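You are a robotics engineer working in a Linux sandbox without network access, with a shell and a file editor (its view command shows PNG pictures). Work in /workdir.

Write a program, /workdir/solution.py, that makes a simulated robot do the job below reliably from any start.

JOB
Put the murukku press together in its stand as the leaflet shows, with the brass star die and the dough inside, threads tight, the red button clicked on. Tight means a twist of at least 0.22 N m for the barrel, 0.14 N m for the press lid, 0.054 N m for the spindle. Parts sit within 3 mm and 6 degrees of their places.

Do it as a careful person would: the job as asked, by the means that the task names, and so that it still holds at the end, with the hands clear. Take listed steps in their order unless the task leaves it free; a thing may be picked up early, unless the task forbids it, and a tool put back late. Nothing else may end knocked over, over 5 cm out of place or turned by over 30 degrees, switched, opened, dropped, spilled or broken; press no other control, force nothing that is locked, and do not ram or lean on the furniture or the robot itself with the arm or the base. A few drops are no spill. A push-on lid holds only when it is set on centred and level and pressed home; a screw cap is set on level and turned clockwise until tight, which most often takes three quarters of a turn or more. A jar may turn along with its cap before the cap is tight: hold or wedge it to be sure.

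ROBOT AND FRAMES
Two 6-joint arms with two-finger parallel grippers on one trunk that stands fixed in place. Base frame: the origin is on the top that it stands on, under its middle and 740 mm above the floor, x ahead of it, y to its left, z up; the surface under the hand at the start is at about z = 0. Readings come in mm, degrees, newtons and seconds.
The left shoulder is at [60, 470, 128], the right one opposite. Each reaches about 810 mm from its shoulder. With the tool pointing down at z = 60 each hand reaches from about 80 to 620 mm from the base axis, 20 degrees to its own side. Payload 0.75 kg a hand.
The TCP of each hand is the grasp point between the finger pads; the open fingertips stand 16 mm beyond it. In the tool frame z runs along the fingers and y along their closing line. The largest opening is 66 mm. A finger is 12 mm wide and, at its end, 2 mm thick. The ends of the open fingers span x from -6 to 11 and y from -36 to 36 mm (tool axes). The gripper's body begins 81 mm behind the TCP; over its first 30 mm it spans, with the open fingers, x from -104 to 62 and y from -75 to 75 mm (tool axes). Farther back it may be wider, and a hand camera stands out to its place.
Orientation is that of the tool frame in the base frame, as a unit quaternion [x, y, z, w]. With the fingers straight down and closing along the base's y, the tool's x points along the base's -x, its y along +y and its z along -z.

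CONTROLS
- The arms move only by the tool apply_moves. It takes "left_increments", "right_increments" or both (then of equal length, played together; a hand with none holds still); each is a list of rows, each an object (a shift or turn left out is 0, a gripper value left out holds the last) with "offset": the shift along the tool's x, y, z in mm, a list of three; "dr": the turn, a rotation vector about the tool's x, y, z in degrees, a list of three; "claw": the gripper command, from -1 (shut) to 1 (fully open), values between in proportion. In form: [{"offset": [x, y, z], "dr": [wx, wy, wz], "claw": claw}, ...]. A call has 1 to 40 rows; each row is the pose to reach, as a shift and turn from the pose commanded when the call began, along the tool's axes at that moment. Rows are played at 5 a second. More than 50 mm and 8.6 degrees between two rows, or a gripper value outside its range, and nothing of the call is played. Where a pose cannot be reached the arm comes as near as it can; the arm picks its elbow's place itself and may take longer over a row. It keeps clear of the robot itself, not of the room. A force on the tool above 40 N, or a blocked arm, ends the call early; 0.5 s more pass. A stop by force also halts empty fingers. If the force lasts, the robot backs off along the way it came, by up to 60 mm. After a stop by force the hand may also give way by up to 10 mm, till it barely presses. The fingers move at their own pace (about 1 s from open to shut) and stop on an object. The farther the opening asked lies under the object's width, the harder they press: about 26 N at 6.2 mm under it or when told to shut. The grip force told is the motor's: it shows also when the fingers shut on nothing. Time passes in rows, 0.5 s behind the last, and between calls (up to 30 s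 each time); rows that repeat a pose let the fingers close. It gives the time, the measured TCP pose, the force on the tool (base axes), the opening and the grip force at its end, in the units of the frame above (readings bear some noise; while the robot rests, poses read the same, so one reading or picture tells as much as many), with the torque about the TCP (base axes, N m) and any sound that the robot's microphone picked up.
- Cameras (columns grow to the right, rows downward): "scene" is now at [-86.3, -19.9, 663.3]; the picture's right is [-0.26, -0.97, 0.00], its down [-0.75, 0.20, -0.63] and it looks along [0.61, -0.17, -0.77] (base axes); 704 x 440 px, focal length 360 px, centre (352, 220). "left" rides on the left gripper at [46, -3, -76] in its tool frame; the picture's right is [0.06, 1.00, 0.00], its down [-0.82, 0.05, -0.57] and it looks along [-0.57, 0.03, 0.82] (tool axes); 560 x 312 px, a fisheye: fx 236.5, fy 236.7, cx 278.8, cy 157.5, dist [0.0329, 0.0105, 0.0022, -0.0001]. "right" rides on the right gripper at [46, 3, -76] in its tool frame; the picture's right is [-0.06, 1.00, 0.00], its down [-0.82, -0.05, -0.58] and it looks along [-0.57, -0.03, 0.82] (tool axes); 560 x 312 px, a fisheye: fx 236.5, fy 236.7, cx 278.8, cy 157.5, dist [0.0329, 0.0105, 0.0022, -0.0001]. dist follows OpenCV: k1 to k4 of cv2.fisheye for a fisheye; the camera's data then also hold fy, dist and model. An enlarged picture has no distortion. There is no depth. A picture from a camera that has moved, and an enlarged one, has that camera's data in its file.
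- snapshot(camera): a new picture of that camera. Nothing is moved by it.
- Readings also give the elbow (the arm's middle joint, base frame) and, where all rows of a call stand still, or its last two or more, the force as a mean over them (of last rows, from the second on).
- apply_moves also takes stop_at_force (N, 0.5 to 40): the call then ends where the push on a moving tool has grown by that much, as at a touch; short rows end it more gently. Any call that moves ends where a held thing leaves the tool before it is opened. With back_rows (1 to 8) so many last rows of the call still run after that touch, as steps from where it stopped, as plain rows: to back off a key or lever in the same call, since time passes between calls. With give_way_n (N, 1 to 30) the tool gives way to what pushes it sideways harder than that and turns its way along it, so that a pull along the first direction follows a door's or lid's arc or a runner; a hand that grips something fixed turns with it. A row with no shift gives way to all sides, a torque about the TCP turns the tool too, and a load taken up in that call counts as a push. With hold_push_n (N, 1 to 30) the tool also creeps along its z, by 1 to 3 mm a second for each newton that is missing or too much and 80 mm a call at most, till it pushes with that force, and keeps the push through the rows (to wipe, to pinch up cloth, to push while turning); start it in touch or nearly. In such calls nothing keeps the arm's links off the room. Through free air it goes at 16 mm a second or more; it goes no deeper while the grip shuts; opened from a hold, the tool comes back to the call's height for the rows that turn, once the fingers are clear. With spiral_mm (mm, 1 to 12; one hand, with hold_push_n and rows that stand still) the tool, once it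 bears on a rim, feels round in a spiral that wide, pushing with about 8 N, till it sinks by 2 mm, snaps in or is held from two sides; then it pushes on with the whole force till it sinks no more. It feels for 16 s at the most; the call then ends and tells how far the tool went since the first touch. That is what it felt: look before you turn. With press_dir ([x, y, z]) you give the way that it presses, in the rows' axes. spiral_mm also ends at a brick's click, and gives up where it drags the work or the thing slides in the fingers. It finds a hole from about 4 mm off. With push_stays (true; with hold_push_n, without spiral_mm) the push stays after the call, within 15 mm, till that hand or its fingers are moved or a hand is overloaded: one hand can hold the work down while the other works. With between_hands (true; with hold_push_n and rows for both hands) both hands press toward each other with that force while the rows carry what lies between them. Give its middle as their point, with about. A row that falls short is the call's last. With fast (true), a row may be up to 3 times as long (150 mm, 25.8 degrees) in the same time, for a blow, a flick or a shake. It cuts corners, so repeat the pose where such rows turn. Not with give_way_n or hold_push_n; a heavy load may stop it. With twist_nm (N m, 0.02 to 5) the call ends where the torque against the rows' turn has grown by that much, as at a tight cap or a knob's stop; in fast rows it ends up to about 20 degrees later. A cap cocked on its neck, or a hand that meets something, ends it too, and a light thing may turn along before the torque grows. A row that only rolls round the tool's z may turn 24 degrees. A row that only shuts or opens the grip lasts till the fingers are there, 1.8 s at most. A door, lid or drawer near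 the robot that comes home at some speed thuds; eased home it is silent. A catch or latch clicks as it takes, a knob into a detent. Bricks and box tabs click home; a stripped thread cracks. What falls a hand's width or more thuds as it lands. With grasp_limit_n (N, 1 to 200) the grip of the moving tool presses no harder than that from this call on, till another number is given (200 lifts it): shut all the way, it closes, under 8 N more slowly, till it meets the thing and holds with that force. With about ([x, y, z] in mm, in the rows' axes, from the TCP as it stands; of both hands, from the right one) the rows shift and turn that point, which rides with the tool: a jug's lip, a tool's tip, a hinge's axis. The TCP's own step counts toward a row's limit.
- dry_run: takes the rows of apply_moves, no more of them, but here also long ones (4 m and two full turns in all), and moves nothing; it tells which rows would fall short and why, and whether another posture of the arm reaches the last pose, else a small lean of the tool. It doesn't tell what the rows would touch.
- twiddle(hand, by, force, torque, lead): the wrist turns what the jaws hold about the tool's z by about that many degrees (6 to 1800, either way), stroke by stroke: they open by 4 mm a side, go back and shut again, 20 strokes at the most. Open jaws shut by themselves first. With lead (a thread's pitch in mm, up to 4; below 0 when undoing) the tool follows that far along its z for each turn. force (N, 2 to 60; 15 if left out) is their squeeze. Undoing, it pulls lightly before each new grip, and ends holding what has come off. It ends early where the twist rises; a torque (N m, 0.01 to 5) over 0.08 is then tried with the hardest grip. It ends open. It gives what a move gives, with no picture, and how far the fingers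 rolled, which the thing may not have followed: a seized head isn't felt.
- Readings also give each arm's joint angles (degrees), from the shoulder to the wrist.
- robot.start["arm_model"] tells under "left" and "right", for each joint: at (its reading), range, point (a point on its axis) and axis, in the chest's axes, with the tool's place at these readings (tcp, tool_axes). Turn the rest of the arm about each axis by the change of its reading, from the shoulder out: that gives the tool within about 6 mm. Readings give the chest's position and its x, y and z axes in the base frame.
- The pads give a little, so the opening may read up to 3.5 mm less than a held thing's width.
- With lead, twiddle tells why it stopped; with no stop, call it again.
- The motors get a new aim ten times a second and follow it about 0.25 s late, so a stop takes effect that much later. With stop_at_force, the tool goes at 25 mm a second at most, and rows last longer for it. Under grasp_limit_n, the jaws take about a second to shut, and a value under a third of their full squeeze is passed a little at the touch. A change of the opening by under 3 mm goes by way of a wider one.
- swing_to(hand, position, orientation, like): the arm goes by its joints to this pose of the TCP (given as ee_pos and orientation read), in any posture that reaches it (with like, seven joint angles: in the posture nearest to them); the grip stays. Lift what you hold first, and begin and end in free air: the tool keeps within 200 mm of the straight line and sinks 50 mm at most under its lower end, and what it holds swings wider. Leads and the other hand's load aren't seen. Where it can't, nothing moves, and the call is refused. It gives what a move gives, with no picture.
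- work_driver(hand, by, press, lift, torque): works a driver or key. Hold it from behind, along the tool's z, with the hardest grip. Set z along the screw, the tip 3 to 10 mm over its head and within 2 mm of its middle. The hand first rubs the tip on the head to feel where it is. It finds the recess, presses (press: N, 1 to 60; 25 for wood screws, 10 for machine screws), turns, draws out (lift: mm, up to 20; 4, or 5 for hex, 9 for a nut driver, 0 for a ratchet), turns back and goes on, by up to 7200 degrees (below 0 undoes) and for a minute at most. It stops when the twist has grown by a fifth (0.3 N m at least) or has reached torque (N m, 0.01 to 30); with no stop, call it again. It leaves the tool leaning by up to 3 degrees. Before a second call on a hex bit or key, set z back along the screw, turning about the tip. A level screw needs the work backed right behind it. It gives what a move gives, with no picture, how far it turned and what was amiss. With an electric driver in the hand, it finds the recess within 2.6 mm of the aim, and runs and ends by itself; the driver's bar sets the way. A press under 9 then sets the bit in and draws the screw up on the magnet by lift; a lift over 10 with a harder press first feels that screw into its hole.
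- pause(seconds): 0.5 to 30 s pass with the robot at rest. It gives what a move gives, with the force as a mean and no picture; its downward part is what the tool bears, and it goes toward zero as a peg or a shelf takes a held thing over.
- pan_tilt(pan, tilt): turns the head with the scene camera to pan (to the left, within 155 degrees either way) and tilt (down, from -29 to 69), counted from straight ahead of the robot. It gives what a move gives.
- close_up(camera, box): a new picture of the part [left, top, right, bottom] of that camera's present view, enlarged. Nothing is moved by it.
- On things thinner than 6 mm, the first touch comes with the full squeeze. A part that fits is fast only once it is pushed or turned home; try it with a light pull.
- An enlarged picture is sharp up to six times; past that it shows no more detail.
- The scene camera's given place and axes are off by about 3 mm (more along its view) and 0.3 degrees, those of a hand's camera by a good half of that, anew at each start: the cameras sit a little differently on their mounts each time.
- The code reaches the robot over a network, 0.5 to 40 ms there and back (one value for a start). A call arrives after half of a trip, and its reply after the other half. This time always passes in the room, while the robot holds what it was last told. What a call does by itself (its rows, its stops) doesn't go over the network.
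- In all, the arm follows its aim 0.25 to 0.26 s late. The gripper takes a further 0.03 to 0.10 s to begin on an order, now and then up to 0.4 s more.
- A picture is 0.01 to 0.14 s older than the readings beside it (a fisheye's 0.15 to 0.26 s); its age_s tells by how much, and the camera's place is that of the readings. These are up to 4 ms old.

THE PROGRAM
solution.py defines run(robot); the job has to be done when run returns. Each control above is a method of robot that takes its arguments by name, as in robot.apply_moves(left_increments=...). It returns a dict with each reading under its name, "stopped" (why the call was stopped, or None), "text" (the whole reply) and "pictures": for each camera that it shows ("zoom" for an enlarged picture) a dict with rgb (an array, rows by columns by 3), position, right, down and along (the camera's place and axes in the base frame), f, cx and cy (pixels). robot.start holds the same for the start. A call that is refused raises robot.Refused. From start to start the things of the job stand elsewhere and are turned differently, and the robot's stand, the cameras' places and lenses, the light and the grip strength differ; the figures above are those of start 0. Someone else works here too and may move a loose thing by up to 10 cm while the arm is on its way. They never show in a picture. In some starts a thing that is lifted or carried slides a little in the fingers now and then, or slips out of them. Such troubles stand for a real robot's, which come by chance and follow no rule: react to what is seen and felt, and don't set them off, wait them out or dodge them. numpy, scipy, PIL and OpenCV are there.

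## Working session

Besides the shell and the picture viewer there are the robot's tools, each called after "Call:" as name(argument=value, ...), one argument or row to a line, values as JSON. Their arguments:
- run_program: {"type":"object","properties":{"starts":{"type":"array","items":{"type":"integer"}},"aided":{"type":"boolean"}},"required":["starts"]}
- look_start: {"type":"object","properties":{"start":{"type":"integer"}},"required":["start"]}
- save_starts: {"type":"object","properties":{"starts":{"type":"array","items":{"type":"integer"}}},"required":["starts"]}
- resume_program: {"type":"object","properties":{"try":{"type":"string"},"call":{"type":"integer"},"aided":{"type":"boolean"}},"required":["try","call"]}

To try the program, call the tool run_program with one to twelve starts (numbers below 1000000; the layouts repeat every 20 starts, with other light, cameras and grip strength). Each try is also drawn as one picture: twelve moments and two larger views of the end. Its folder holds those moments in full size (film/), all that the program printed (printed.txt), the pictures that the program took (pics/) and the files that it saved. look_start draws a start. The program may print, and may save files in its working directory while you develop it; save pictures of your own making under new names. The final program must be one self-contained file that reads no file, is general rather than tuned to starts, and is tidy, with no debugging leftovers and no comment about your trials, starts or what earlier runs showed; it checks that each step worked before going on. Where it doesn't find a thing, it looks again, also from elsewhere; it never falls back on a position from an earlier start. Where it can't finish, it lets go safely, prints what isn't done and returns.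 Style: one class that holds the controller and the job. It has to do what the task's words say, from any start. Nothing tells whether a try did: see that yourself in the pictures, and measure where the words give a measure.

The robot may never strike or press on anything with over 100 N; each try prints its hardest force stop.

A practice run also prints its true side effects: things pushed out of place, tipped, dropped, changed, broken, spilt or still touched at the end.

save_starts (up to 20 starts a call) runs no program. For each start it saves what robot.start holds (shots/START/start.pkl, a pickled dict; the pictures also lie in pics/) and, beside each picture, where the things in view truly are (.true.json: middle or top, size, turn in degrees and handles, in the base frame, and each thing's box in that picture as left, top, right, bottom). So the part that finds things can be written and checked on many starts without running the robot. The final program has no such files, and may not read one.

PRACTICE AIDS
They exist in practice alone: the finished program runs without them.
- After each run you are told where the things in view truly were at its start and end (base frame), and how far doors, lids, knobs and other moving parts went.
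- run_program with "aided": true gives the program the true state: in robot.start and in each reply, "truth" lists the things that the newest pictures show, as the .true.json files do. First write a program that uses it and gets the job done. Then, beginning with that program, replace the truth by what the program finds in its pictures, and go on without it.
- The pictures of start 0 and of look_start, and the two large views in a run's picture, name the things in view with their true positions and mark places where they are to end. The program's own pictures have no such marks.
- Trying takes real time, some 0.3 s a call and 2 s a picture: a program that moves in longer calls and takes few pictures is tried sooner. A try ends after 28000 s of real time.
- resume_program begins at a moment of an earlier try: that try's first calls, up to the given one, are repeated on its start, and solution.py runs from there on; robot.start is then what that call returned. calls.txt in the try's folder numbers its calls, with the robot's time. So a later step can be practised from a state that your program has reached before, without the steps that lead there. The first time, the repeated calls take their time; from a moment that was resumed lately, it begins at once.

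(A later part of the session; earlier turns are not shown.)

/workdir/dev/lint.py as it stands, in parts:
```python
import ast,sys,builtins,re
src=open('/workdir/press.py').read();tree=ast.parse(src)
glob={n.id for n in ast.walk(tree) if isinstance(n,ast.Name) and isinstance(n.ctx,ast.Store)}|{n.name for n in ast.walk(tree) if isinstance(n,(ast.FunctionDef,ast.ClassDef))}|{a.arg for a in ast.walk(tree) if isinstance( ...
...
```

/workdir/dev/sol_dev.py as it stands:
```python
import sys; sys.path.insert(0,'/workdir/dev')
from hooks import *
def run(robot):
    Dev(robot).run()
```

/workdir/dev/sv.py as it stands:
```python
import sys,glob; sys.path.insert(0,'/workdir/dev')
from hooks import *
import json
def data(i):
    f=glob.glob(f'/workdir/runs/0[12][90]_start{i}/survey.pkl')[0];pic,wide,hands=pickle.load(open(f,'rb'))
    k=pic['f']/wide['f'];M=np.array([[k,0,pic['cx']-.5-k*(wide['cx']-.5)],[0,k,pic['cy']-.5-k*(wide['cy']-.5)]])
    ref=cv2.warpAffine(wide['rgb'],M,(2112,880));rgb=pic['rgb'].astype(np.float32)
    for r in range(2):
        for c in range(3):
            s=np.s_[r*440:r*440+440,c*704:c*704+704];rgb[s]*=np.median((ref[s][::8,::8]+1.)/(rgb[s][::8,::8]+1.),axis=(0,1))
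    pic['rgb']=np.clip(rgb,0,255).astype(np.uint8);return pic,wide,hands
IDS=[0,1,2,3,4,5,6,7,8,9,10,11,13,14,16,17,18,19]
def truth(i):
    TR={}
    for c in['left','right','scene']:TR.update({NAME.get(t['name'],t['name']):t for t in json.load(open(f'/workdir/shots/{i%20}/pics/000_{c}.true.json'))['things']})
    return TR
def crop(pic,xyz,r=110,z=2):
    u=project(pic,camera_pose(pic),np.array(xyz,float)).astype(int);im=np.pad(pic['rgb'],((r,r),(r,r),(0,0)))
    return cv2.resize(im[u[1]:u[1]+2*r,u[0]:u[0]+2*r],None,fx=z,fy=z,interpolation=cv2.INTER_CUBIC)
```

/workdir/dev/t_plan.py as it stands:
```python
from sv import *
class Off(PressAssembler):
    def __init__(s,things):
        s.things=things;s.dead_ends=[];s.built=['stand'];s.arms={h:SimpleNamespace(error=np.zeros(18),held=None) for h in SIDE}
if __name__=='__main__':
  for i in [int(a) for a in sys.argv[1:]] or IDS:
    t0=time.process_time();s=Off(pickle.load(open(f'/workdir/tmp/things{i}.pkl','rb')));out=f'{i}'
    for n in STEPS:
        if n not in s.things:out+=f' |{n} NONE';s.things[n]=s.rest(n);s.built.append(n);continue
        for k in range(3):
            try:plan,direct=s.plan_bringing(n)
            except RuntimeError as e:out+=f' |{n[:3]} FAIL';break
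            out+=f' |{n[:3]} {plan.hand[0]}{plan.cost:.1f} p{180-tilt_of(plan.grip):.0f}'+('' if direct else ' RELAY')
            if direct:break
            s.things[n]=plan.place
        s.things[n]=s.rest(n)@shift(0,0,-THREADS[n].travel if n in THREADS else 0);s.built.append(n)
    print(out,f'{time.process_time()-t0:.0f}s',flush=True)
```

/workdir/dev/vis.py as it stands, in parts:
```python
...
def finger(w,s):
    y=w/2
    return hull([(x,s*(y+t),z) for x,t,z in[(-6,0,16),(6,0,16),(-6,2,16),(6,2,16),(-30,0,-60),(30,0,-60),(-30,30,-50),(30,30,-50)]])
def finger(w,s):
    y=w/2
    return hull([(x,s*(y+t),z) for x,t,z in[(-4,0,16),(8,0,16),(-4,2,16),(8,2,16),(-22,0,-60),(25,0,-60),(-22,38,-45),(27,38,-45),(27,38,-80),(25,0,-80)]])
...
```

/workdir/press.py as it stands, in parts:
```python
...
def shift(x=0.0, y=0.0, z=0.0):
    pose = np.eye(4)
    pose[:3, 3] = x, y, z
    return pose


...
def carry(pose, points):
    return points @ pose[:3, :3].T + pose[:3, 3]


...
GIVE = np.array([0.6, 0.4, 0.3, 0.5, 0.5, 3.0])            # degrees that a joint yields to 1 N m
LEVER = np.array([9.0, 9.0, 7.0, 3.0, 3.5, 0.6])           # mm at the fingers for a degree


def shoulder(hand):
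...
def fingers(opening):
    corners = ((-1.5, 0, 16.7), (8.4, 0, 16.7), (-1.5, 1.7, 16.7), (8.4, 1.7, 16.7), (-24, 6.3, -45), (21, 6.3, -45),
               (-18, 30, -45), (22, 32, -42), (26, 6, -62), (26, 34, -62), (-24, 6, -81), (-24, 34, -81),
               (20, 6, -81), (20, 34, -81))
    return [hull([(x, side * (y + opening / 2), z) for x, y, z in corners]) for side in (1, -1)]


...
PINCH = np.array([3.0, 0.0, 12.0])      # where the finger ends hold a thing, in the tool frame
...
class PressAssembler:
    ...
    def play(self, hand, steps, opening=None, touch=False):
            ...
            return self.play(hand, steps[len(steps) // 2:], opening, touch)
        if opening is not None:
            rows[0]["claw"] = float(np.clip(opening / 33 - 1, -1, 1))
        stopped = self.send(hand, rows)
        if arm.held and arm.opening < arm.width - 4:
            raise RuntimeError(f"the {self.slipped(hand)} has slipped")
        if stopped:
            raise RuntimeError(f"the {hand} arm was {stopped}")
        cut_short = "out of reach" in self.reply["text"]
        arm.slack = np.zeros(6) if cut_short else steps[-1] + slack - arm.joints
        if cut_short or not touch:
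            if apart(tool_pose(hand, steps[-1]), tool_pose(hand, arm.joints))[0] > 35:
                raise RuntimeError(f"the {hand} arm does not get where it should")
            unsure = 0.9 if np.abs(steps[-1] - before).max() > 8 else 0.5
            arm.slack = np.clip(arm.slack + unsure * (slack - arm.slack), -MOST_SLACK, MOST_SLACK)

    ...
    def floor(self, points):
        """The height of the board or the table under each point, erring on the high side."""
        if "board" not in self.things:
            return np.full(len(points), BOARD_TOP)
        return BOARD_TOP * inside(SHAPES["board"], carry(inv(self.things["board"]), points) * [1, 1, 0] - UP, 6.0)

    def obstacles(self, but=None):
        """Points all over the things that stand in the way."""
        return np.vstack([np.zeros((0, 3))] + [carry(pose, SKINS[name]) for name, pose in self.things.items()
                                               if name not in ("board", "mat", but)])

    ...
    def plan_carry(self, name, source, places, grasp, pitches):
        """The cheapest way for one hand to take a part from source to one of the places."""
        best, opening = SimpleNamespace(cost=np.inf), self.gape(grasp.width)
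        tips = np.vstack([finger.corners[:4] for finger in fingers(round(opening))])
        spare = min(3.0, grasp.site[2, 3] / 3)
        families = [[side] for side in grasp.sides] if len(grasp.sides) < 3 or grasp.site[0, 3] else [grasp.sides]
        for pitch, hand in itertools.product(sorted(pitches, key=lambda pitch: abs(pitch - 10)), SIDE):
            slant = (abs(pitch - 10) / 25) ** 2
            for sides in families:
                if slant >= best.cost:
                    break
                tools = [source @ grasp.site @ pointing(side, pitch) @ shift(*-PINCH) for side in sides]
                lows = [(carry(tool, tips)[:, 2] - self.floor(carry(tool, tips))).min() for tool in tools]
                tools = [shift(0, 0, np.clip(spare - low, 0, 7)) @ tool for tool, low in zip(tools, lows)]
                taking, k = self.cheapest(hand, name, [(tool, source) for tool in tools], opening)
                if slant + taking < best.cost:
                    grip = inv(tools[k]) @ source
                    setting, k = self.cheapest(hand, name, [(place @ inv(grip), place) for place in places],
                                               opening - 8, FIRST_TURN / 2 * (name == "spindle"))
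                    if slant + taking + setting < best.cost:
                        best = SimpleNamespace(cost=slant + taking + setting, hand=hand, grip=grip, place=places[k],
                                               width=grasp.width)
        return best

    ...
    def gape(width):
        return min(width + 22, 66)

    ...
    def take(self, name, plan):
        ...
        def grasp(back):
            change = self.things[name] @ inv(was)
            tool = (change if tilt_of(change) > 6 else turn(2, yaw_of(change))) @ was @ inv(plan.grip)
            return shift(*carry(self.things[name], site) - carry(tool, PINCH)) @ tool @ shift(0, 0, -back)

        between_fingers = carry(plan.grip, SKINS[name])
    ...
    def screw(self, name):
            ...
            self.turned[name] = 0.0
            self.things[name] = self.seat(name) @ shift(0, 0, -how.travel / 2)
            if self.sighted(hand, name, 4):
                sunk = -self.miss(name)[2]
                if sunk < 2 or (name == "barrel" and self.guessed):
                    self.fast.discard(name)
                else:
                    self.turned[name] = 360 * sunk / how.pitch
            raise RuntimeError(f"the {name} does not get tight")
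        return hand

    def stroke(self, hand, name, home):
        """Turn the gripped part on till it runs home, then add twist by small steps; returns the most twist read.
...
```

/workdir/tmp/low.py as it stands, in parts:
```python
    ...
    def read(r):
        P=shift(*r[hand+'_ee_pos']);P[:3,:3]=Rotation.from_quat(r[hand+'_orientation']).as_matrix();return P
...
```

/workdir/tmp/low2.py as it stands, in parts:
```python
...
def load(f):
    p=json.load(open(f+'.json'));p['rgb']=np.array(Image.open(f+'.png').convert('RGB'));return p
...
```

```bash
cd /workdir && cat dev/pics.py; head -40 runs/026_start107/calls.txt; ls runs/026_start107/pics | head -40; python dev/pics.py 026_107 4 0.7 10 26
```

```text
import sys,glob; sys.path.insert(0,'/workdir/dev')
from hooks import *
d='/workdir/runs/'+sys.argv[1].replace('_','_start');a,b=int(sys.argv[4]),int(sys.argv[5]);ims=[]
for f in sorted(glob.glob(d+'/pics/*.png')):
    n=int(f.split('/')[-1].split('_')[0])
    if a<=n<=b:
        im=np.array(Image.open(f).convert('RGB'));k=560/max(im.shape);im=cv2.resize(im,None,fx=k,fy=k);cv2.putText(im,f.split('/')[-1][:-4],(5,30),0,1,(255,0,0),2);ims.append(im)
sheet(ims,int(sys.argv[2]),scale=float(sys.argv[3]))
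1 7.3 s apply_moves
2 7.3 s close_up
3 15.6 s apply_moves
4 15.7 s close_up
5 17.5 s pan_tilt
6 17.5 s snapshot
7 17.6 s close_up
8 17.7 s close_up
9 17.8 s close_up
10 17.9 s close_up
11 17.9 s close_up
12 18.0 s close_up
13 44.0 s pause
14 45.1 s pause
15 45.1 s snapshot
16 47.0 s pause
17 47.0 s snapshot
18 56.4 s apply_moves
19 57.4 s pause
20 57.5 s snapshot
21 59.5 s close_up
22 60.8 s close_up
23 82.0 s apply_moves
24 83.4 s apply_moves
25 87.0 s apply_moves
26 88.1 s pause
27 88.1 s snapshot
28 90.0 s close_up
29 93.1 s apply_moves
30 94.1 s pause
31 94.2 s close_up
32 96.5 s apply_moves
33 97.5 s pause
34 98.5 s pause
35 98.6 s close_up
36 102.6 s apply_moves
37 103.7 s apply_moves
38 107.0 s apply_moves
39 108.1 s pause
40 108.1 s snapshot
000_left.json
000_left.png
000_right.json
000_right.png
000_scene.json
000_scene.png
003_zoom.json
003_zoom.png
006_zoom.json
006_zoom.png
008_scene.json
008_scene.png
009_zoom.json
009_zoom.png
010_zoom.json
010_zoom.png
011_zoom.json
011_zoom.png
012_zoom.json
012_zoom.png
013_zoom.json
013_zoom.png
014_zoom.json
014_zoom.png
018_left.json
018_left.png
020_right.json
020_right.png
024_left.json
024_left.png
025_zoom.json
025_zoom.png
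026_zoom.json
026_zoom.png
033_left.json
033_left.png
034_zoom.json
034_zoom.png
038_zoom.json
038_zoom.png
```

View /workdir/runs/026_start107/film.png

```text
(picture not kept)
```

```bash
cd /workdir && python dev/pics.py 026_107 4 0.7 11 40
```

```text
(no output)
```

View /workdir/tmp/a.png

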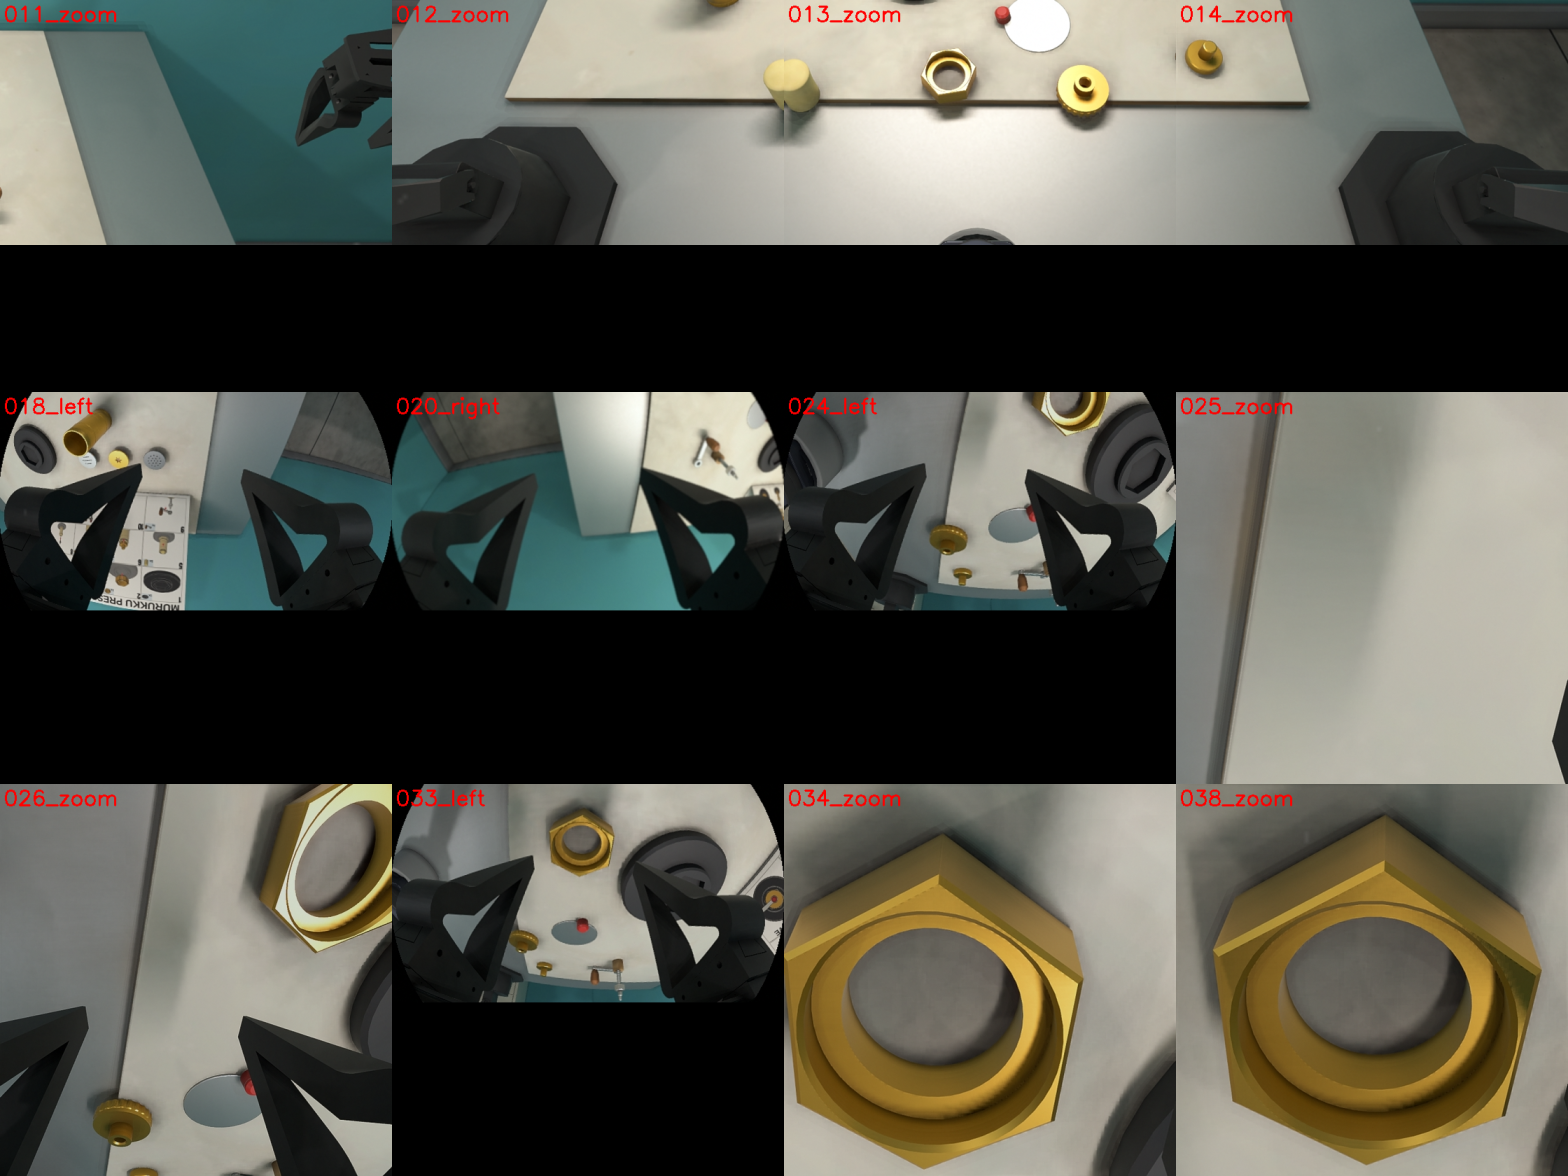

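```bash
cd /workdir && cat > tmp/fz.py <<'E'
import pickle,glob,numpy as np
np.set_printoptions(precision=1,suppress=True,linewidth=200)
rows=[]
for f in sorted(glob.glob('runs/025_*/motion.pkl')):
    for n,k,kw,r,short,play in pickle.load(open(f,'rb')):
        if k!='apply_moves' or not play: continue
        h='left' if 'left_increments' in kw else 'right'
        F=np.array(r[h+'_wrist_force']);rows.append((f[9:16],n,h,play['touch'],play['held'],F,r['stopped'],r[h+'_ee_pos']))
for t in (False,True):
    Z=np.array([r[5] for r in rows if r[3]==t])
    print(t,len(Z));print(np.percentile(Z,[0,0.1,1,5,50,95,99,99.9,100],axis=0).T)
for r in rows:
    if not r[3] and r[5][2]>11: print(r)
E
python tmp/fz.py | cut -c1-220 | head -80
```

```text
False 2514
[[-14.5 -10.9  -9.8  -8.2   0.7  10.   11.5  13.2  16.2]
 [-18.5 -17.  -15.4 -12.9  -0.4  12.5  15.5  18.1  18.6]
 [ -9.7  -9.2  -7.7  -6.2  -0.5   4.4   6.5  12.3  34.1]]
True 435
[[-10.3  -9.6  -8.4  -6.7   0.1   8.8  10.   10.7  10.8]
 [-14.9 -14.7 -13.  -11.1  -0.2  11.2  13.7  16.5  17. ]
 [ -7.5  -7.1  -6.1  -3.6   3.   10.   12.6  14.5  14.8]]
('start38', 404, 'left', False, None, array([-1.1,  3.7, 13.3]), None, [139.0, 152.5, 27.9])
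('start38', 669, 'left', False, None, array([-3. ,  9.2, 11.4]), None, [253.4, 70.5, 24.5])
('start38', 727, 'left', False, None, array([-8. , 14.3, 34.1]), None, [424.2, -42.3, 160.2])
('start80', 665, 'right', False, None, array([-14.2, -10.8,  33.8]), None, [133.9, -231.5, 24.3])
```

```bash
cd /workdir && grep -rhoE "heard: [a-z ,]+" runs/02[2-5]_*/replies.txt | sort | uniq -c; ls tmp | head -80; ls runs | head -30
```

```text
      1 heard: pop
     30 heard: snap
      9 heard: thud
a.png
all0.png
all0.txt
all1.txt
all10.png
an1.py
an2.py
b.png
c.png
data16.pkl
e1.py
e2.py
e3.py
ed.py
ed1.py
ed2.py
err.py
err2.py
f1.py
f120.png
f121.png
f122.png
f123.png
f124.png
f126.png
f139.png
f152.png
f166.png
f167.png
f168.png
f169.png
fing.py
fr.py
free.py
fz.py
h_barrel.png
h_button.png
h_crank.png
h_cup.png
h_dough.png
h_lid.png
h_piston.png
h_spindle.png
h_stand.png
h_star die.png
hough.py
kin0.py
lag.py
leaf.png
left.png
legs.py
loc.pkl
loc.py
low.py
low2.py
mem.txt
mets.py
moves.pkl
o1.txt
o_barrel.png
o_button.png
o_crank.png
o_cup.png
o_dough.png
o_lid.png
o_piston.png
o_spindle.png
o_stand.png
o_star die.png
ov.py
p.py
p0.txt
p1.txt
p2.py
parts.png
r117a.png
r118a.png
r119a.png
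r120a.png
r120b.png
002_start11
003_start17
004_start17
005_start17
006_start1
006_start12
006_start15
006_start4
006_start7
006_start9
007_start15
008_start15
008_start17
009_start15
010_start15
010_start16
011_start13
011_start16
012_start16
012_start8
013_start15
013_start16
014_start16
015_start13
015_start16
016_start16
017_start16
017_start17
018_start16
018_start17
```

View /workdir/start0/pics/000_scene.png

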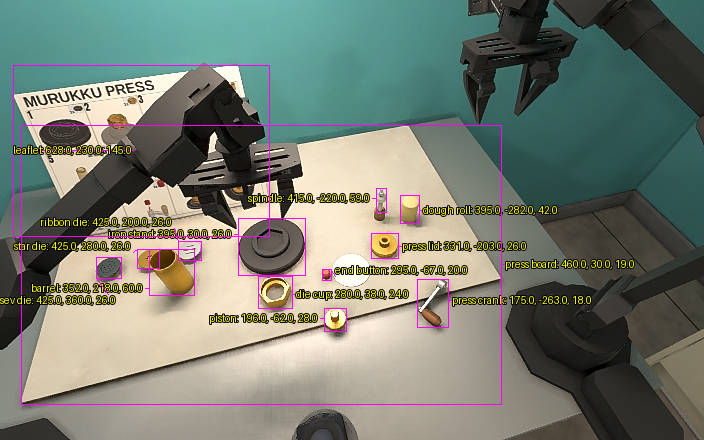

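View /workdir/tmp/leaf.png

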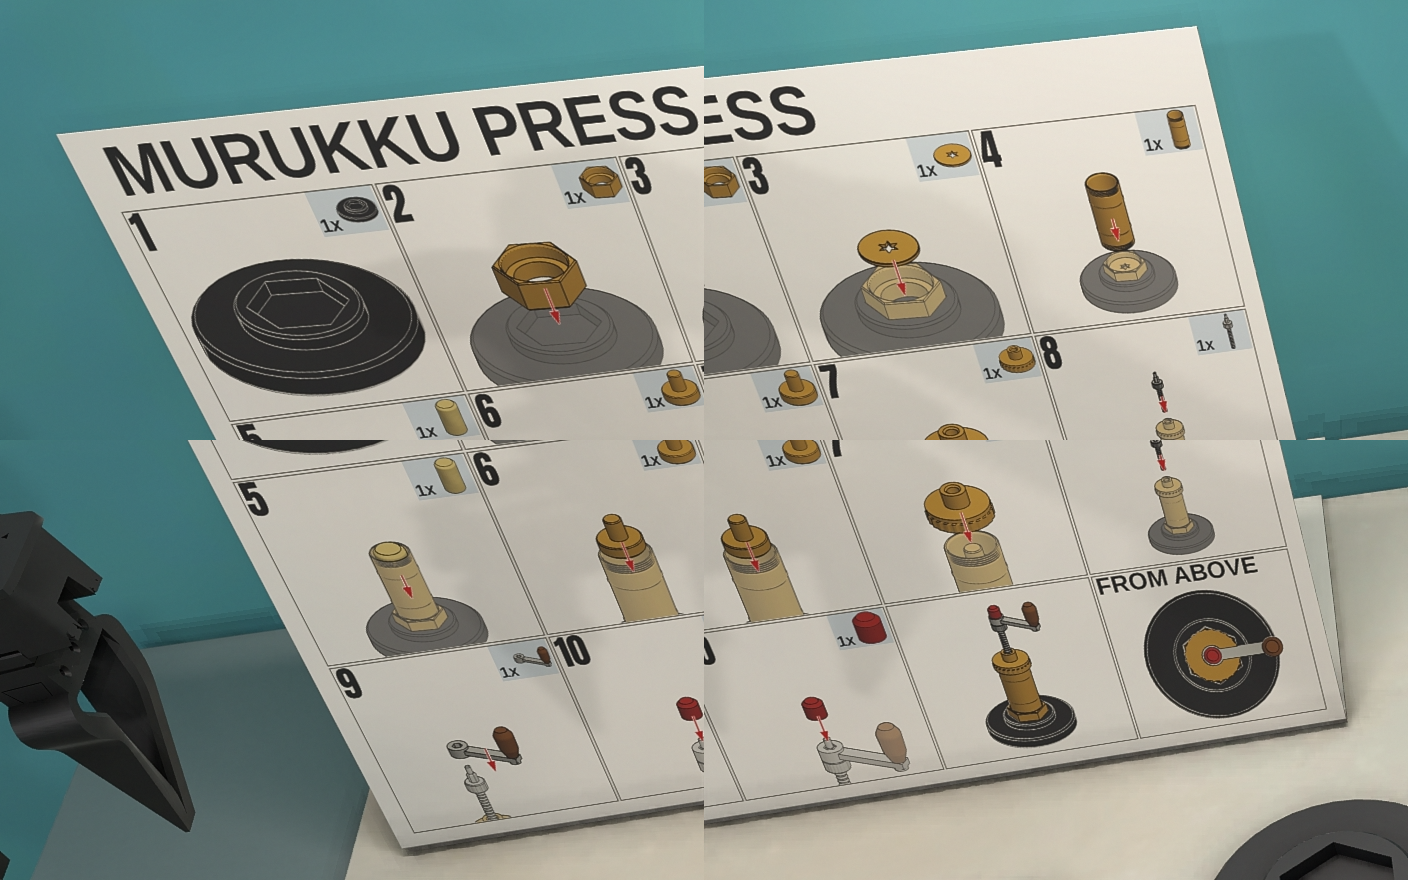

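```bash
cd /workdir && cat tmp/ed.py && cat > tmp/e4.py <<'E'
import sys; sys.path.insert(0,'tmp')
s=open('press.py').read()
def rep(a,b):
    global s
    assert s.count(a)==1,(s.count(a),a)
    s=s.replace(a,b)
rep('''LEVER = np.array([9.0, 9.0, 7.0, 3.0, 3.5, 0.6])           # mm at the fingers for a degree
''','''LEVER = np.array([9.0, 9.0, 7.0, 3.0, 3.5, 0.6])           # mm at the fingers for a degree
HELD_UP = 13.0                                             # N of upward force that friction alone does not read
''')
rep('''        cut_short = "out of reach" in self.reply["text"]
''','''        cut_short = "out of reach" in self.reply["text"]
        touch = touch or self.reply[hand + "_wrist_force"][2] > HELD_UP
''')
rep('''    def obstacles(self, but=None):
''','''    def off_floor(self, pose, opening, spare, most):
        """A tool pose lifted, by most mm at the most, till the fingertips stay spare mm over the floor."""
        tips = carry(pose, np.vstack([finger.corners[:4] for finger in fingers(round(opening))]))
        return shift(0, 0, np.clip(spare - (tips[:, 2] - self.floor(tips)).min(), 0, most)) @ pose

    def obstacles(self, but=None):
''')
rep('''        tips = np.vstack([finger.corners[:4] for finger in fingers(round(opening))])
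        spare = min''','''        spare = min''')
rep('''                lows = [(carry(tool, tips)[:, 2] - self.floor(carry(tool, tips))).min() for tool in tools]
                tools = [shift(0, 0, np.clip(spare - low, 0, 7)) @ tool for tool, low in zip(tools, lows)]
''','''                tools = [self.off_floor(tool, opening, spare, 7) for tool in tools]
''')
rep('''            return shift(*carry(self.things[name], site) - carry(tool, PINCH)) @ tool @ shift(0, 0, -back)
''','''            tool = shift(*carry(self.things[name], site) - carry(tool, PINCH)) @ tool
            return self.off_floor(tool, self.gape(plan.width), 0.3, 3.5) @ shift(0, 0, -back)
''')
rep('''            raise RuntimeError(f"the {name} does not get tight")
        return hand
''','''            raise RuntimeError(f"the {name} does not get tight")
        print(f"The {name} is tight: the wrist reads {twists[-1]:.2f} N m, its own friction included.")
        return hand
''')
open('press.py','w').write(s)
E
python tmp/e4.py && python dev/lint.py; diff dev/press_v7.py press.py
```

```text
import re
class Ed:
    def __init__(s,f='/workdir/press.py'):s.f=f;s.t=open(f).read()
    def rep(s,a,b):
        assert s.t.count(a)==1,(s.t.count(a),a);s.t=s.t.replace(a,b)
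    def block(s,name,new):
        """replace a method"""
        m=re.search(r'^    (@staticmethod\n    )?def '+name+r'\(.*?(?=^    def |^    @staticmethod|^    # ----|^\S)',s.t,re.S|re.M);assert m,name
        tail='\n\n' if s.t[m.end()]!=' ' else '\n'
        s.t=s.t[:m.start()]+(new.strip('\n')+'\n'+tail if new else '')+s.t[m.end():]
    def save(s):compile(s.t,s.f,'exec');open(s.f,'w').write(s.t)
89a90
> HELD_UP = 13.0                                             # N of upward force that friction alone does not read
761a763
>         touch = touch or self.reply[hand + "_wrist_force"][2] > HELD_UP
1176a1179,1183
>     def off_floor(self, pose, opening, spare, most):
>         """A tool pose lifted, by most mm at the most, till the fingertips stay spare mm over the floor."""
>         tips = carry(pose, np.vstack([finger.corners[:4] for finger in fingers(round(opening))]))
>         return shift(0, 0, np.clip(spare - (tips[:, 2] - self.floor(tips)).min(), 0, most)) @ pose
> 
1263d1269
<         tips = np.vstack([finger.corners[:4] for finger in fingers(round(opening))])
1272,1273c1278
<                 lows = [(carry(tool, tips)[:, 2] - self.floor(carry(tool, tips))).min() for tool in tools]
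<                 tools = [shift(0, 0, np.clip(spare - low, 0, 7)) @ tool for tool, low in zip(tools, lows)]
---
>                 tools = [self.off_floor(tool, opening, spare, 7) for tool in tools]
1355c1360,1361
<             return shift(*carry(self.things[name], site) - carry(tool, PINCH)) @ tool @ shift(0, 0, -back)
---
>             tool = shift(*carry(self.things[name], site) - carry(tool, PINCH)) @ tool
>             return self.off_floor(tool, self.gape(plan.width), 0.3, 3.5) @ shift(0, 0, -back)
1598a1605
>         print(f"The {name} is tight: the wrist reads {twists[-1]:.2f} N m, its own friction included.")
```

```bash
cd /workdir && grep -hE "stroke|CHECK (barrel|lid|spindle)" runs/025_start*/log.txt | awk '{print}' | grep -B1 CHECK | grep stroke | cut -c1-190 | head -70
```

```text
c227 t343 v43   stroke 1090 0.48/7 F[-5.8, 6.3, -1.1] Mz0.47 w47.4 [393.2 78.5 117.1] tilt 0.0,0.3 yaw -120  barrel:T[395.0, 81.0] z[46.0, 142.0] y-98 t1
c504 t775 v97   stroke 1119 0.37/8 F[1.6, -1.2, 0.1] Mz0.38 w54.8 [397.2 78.3 131.3] tilt -0.0,0.1 yaw -150  lid:T[395.0, 81.0] z[131.0, 159.0] y40 t0
c619 t998 v118   stroke 1397 0.30/5 F[-0.7, -1.2, -0.5] Mz0.3 w16.0 [394.2 77.1 184.9] tilt 0.2,-0.2 yaw -139  spindle:T[395.0, 80.0] z[143.0, 237.0] y-55 t0
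c203 t300 v38   stroke 1094 0.43/9 F[-3.5, 3.5, 0.8] Mz0.45 w46.6 [402.2 73.6 112.8] tilt 0.0,0.3 yaw -127  barrel:T[395.0, 80.0] z[46.0, 141.0] y154 t0
c512 t778 v93   stroke 1098 0.34/15 F[5.6, -6.5, 7.2] Mz0.33 w54.6 [400.5 67.4 128.9] tilt -0.1,0.1 yaw 89  lid:T[395.0, 80.0] z[131.0, 159.0] y74 t0
c670 t1067 v122   stroke 1404 0.26/6 F[0.3, -2.3, 0.4] Mz0.25 w15.8 [401.5 75.5 185.1] tilt 0.4,-0.5 yaw -147  spindle:T[395.0, 83.0] z[143.0, 238.0] y-70 t1
c200 t295 v37   stroke 1094 0.51/9 F[-4.1, 3.0, -0.3] Mz0.51 w46.5 [402.7 79.6 114.9] tilt -0.1,-0.6 yaw -127  barrel:T[396.0, 81.0] z[46.0, 142.0] y176 t1
c394 t621 v74   stroke 1125 0.36/10 F[-1.5, 2.0, -0.3] Mz0.36 w54.2 [403.9 79.6 131.2] tilt 0.1,-0.3 yaw -151  lid:T[393.0, 81.0] z[131.0, 160.0] y72 t1
c564 t910 v106   stroke 1422 0.24/9 F[-0.4, -0.8, -0.2] Mz0.24 w13.9 [401.5 76.9 180.4] tilt 0.5,-0.8 yaw -153  spindle:T[395.0, 80.0] z[143.0, 237.0] y-74 t0
c226 t347 v40   stroke 1092 0.45/8 F[-2.6, 3.1, -0.1] Mz0.45 w47.4 [396.4 31.2 115.2] tilt -0.2,0.1 yaw -130  barrel:T[395.0, 30.0] z[46.0, 141.0] y-178 t0
c466 t750 v83   stroke 1359 0.37/18 F[7.2, -9.6, 4.0] Mz0.39 w54.6 [396.3 32.7 129.2] tilt 0.1,-0.2 yaw -110  lid:T[395.0, 30.0] z[131.0, 159.0] y-96 t0
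c610 t1030 v106   stroke 1418 0.27/4 F[5.9, -8.7, 5.6] Mz0.28 w15.8 [399.0 28.1 186.3] tilt -2.8,3.9 yaw -168  spindle:T[395.0, 30.0] z[143.0, 237.0] y-86 t0
c238 t354 v46   stroke 1101 0.49/6 F[2.0, -3.4, 2.1] Mz0.49 w47.1 [402.2 28.9 113.2] tilt 0.3,0.2 yaw -135  barrel:T[395.0, 30.0] z[46.0, 141.0] y-101 t0
c491 t769 v94   stroke 1078 0.37/4 F[7.1, -9.9, 5.6] Mz0.37 w55.1 [402.5 31.5 127.4] tilt 0.1,-0.4 yaw -112  lid:T[395.0, 29.0] z[131.0, 159.0] y-2 t0
c638 t1059 v119   stroke 1405 0.27/3 F[-8.1, 9.2, -0.4] Mz0.27 w11.9 [403.1 28.0 175.3] tilt -0.9,1.6 yaw -149  spindle:T[395.0, 30.0] z[143.0, 237.0] y-38 t0
c205 t304 v40   stroke 1096 0.46/10 F[-0.4, -0.2, -0.3] Mz0.46 w47.5 [393.0 79.5 114.5] tilt 0.1,-0.4 yaw -131  barrel:T[395.0, 80.0] z[46.0, 141.0] y27 t0
c423 t668 v82   stroke 1078 0.36/10 F[1.7, -2.5, 1.3] Mz0.35 w54.6 [391.2 79.7 131.9] tilt 0.1,-0.1 yaw -112  lid:T[395.0, 80.0] z[131.0, 159.0] y112 t0
c560 t912 v107   stroke 1419 0.26/4 F[1.9, -2.4, 1.8] Mz0.26 w15.3 [392.9 76.9 184.4] tilt 0.7,-0.5 yaw -165  spindle:T[395.0, 79.0] z[143.0, 237.0] y-71 t0
c192 t290 v37   stroke 1095 0.45/9 F[-1.5, -1.2, -1.2] Mz0.45 w47.5 [402.6 81.6 114.2] tilt -0.0,0.2 yaw -119  barrel:T[395.0, 80.0] z[46.0, 141.0] y36 t0
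c474 t711 v91   stroke 1095 0.35/8 F[-6.5, 5.8, 0.4] Mz0.36 w54.5 [403.3 84.0 131.6] tilt 0.5,-0.0 yaw -115  lid:T[395.0, 80.0] z[131.0, 159.0] y-132 t0
c632 t990 v118   stroke 1397 0.31/9 F[2.5, -3.7, 3.1] Mz0.31 w15.4 [405.4 81.7 182.6] tilt 0.6,-0.8 yaw -128  spindle:T[396.0, 79.0] z[143.0, 237.0] y-43 t1
c235 t346 v43   stroke 1091 0.58/10 F[-1.1, -1.1, -0.2] Mz0.58 w47.3 [344.6 31.0 114.3] tilt -0.2,0.2 yaw -123  barrel:T[345.0, 31.0] z[46.0, 141.0] y-131 t0
c446 t702 v82   stroke 1092 0.36/16 F[-0.1, 0.3, -1.5] Mz0.37 w54.7 [348.4 34.0 130.3] tilt 0.2,0.1 yaw -128  lid:T[345.0, 30.0] z[131.0, 159.0] y125 t0
c607 t1005 v109   stroke 1414 0.32/6 F[0.2, -1.6, 0.9] Mz0.33 w16.0 [346.1 29.3 184.2] tilt 0.5,0.3 yaw -147  spindle:T[345.0, 30.0] z[143.0, 237.0] y-45 t0
c298 t435 v51   stroke 1110 0.45/5 F[-6.1, -10.9, -0.1] Mz0.44 w46.8 [397.6 -17.8 112.5] tilt 0.1,0.1 yaw -159  barrel:T[395.0, -20.0] z[46.0, 141.0] y-149 t0
c506 t767 v90   stroke 1077 0.37/10 F[-9.2, -11.3, -2.3] Mz0.36 w54.4 [391.5 -18.1 131.7] tilt 0.1,0.2 yaw -22  lid:T[395.0, -20.0] z[131.0, 159.0] y23 t0
c669 t1057 v116   stroke 1416 0.24/16 F[-3.4, -5.2, 0.4] Mz0.23 w16.2 [396.6 -14.5 188.4] tilt -2.9,-4.1 yaw -75  spindle:T[395.0, -20.0] z[143.0, 237.0] y-57 t0
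c188 t297 v38   stroke 1090 0.56/7 F[-4.4, 3.4, 0.5] Mz0.56 w47.2 [403.9 34.1 115.6] tilt 0.0,-0.1 yaw -125  barrel:T[395.0, 29.0] z[46.0, 141.0] y28 t0
c425 t705 v81   stroke 1085 0.34/1 F[2.5, -3.8, -0.4] Mz0.34 w56.2 [401.3 28.9 133.4] tilt -0.1,-0.1 yaw 98  lid:T[395.0, 31.0] z[131.0, 160.0] y130 t1
c561 t979 v104   stroke 1409 0.25/15 F[7.5, -11.9, 6.2] Mz0.25 w13.7 [404.5 30.6 177.3] tilt -2.8,3.8 yaw -151  spindle:T[395.0, 30.0] z[143.0, 237.0] y-42 t0
c249 t372 v42   stroke 1111 0.44/17 F[-2.1, -0.3, 3.5] Mz0.43 w46.8 [393.8 30.8 113.7] tilt 0.3,0.1 yaw 85  barrel:T[395.0, 30.0] z[46.0, 141.0] y28 t0
c529 t864 v94   stroke 1088 0.34/11 F[0.5, -1.0, -0.4] Mz0.34 w54.9 [397.3 39.0 134.3] tilt -0.3,0.0 yaw -122  lid:T[395.0, 30.0] z[131.0, 159.0] y133 t0
c650 t1122 v114   stroke 1410 0.31/4 F[-1.3, 1.6, -1.0] Mz0.31 w15.9 [398.9 33.8 183.2] tilt -2.9,3.6 yaw -154  spindle:T[395.0, 30.0] z[143.0, 237.0] y-52 t0
```

```bash
cd /workdir && timeout 200 python dev/t_plan.py 0 2>&1 | tail -14; cp press.py dev/press_v8.py; cp dev/sol_dev.py solution.py
```

```text
0 |cup l3.8 p10 |sta l3.0 p10 |bar l1.9 p10 |dou r2.0 p30 |pis l2.6 p10 |lid r3.7 p20 |spi r3.3 p30 |cra r7.0 p50 RELAY |cra l3.0 p20 |but l2.2 p20 35s
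```

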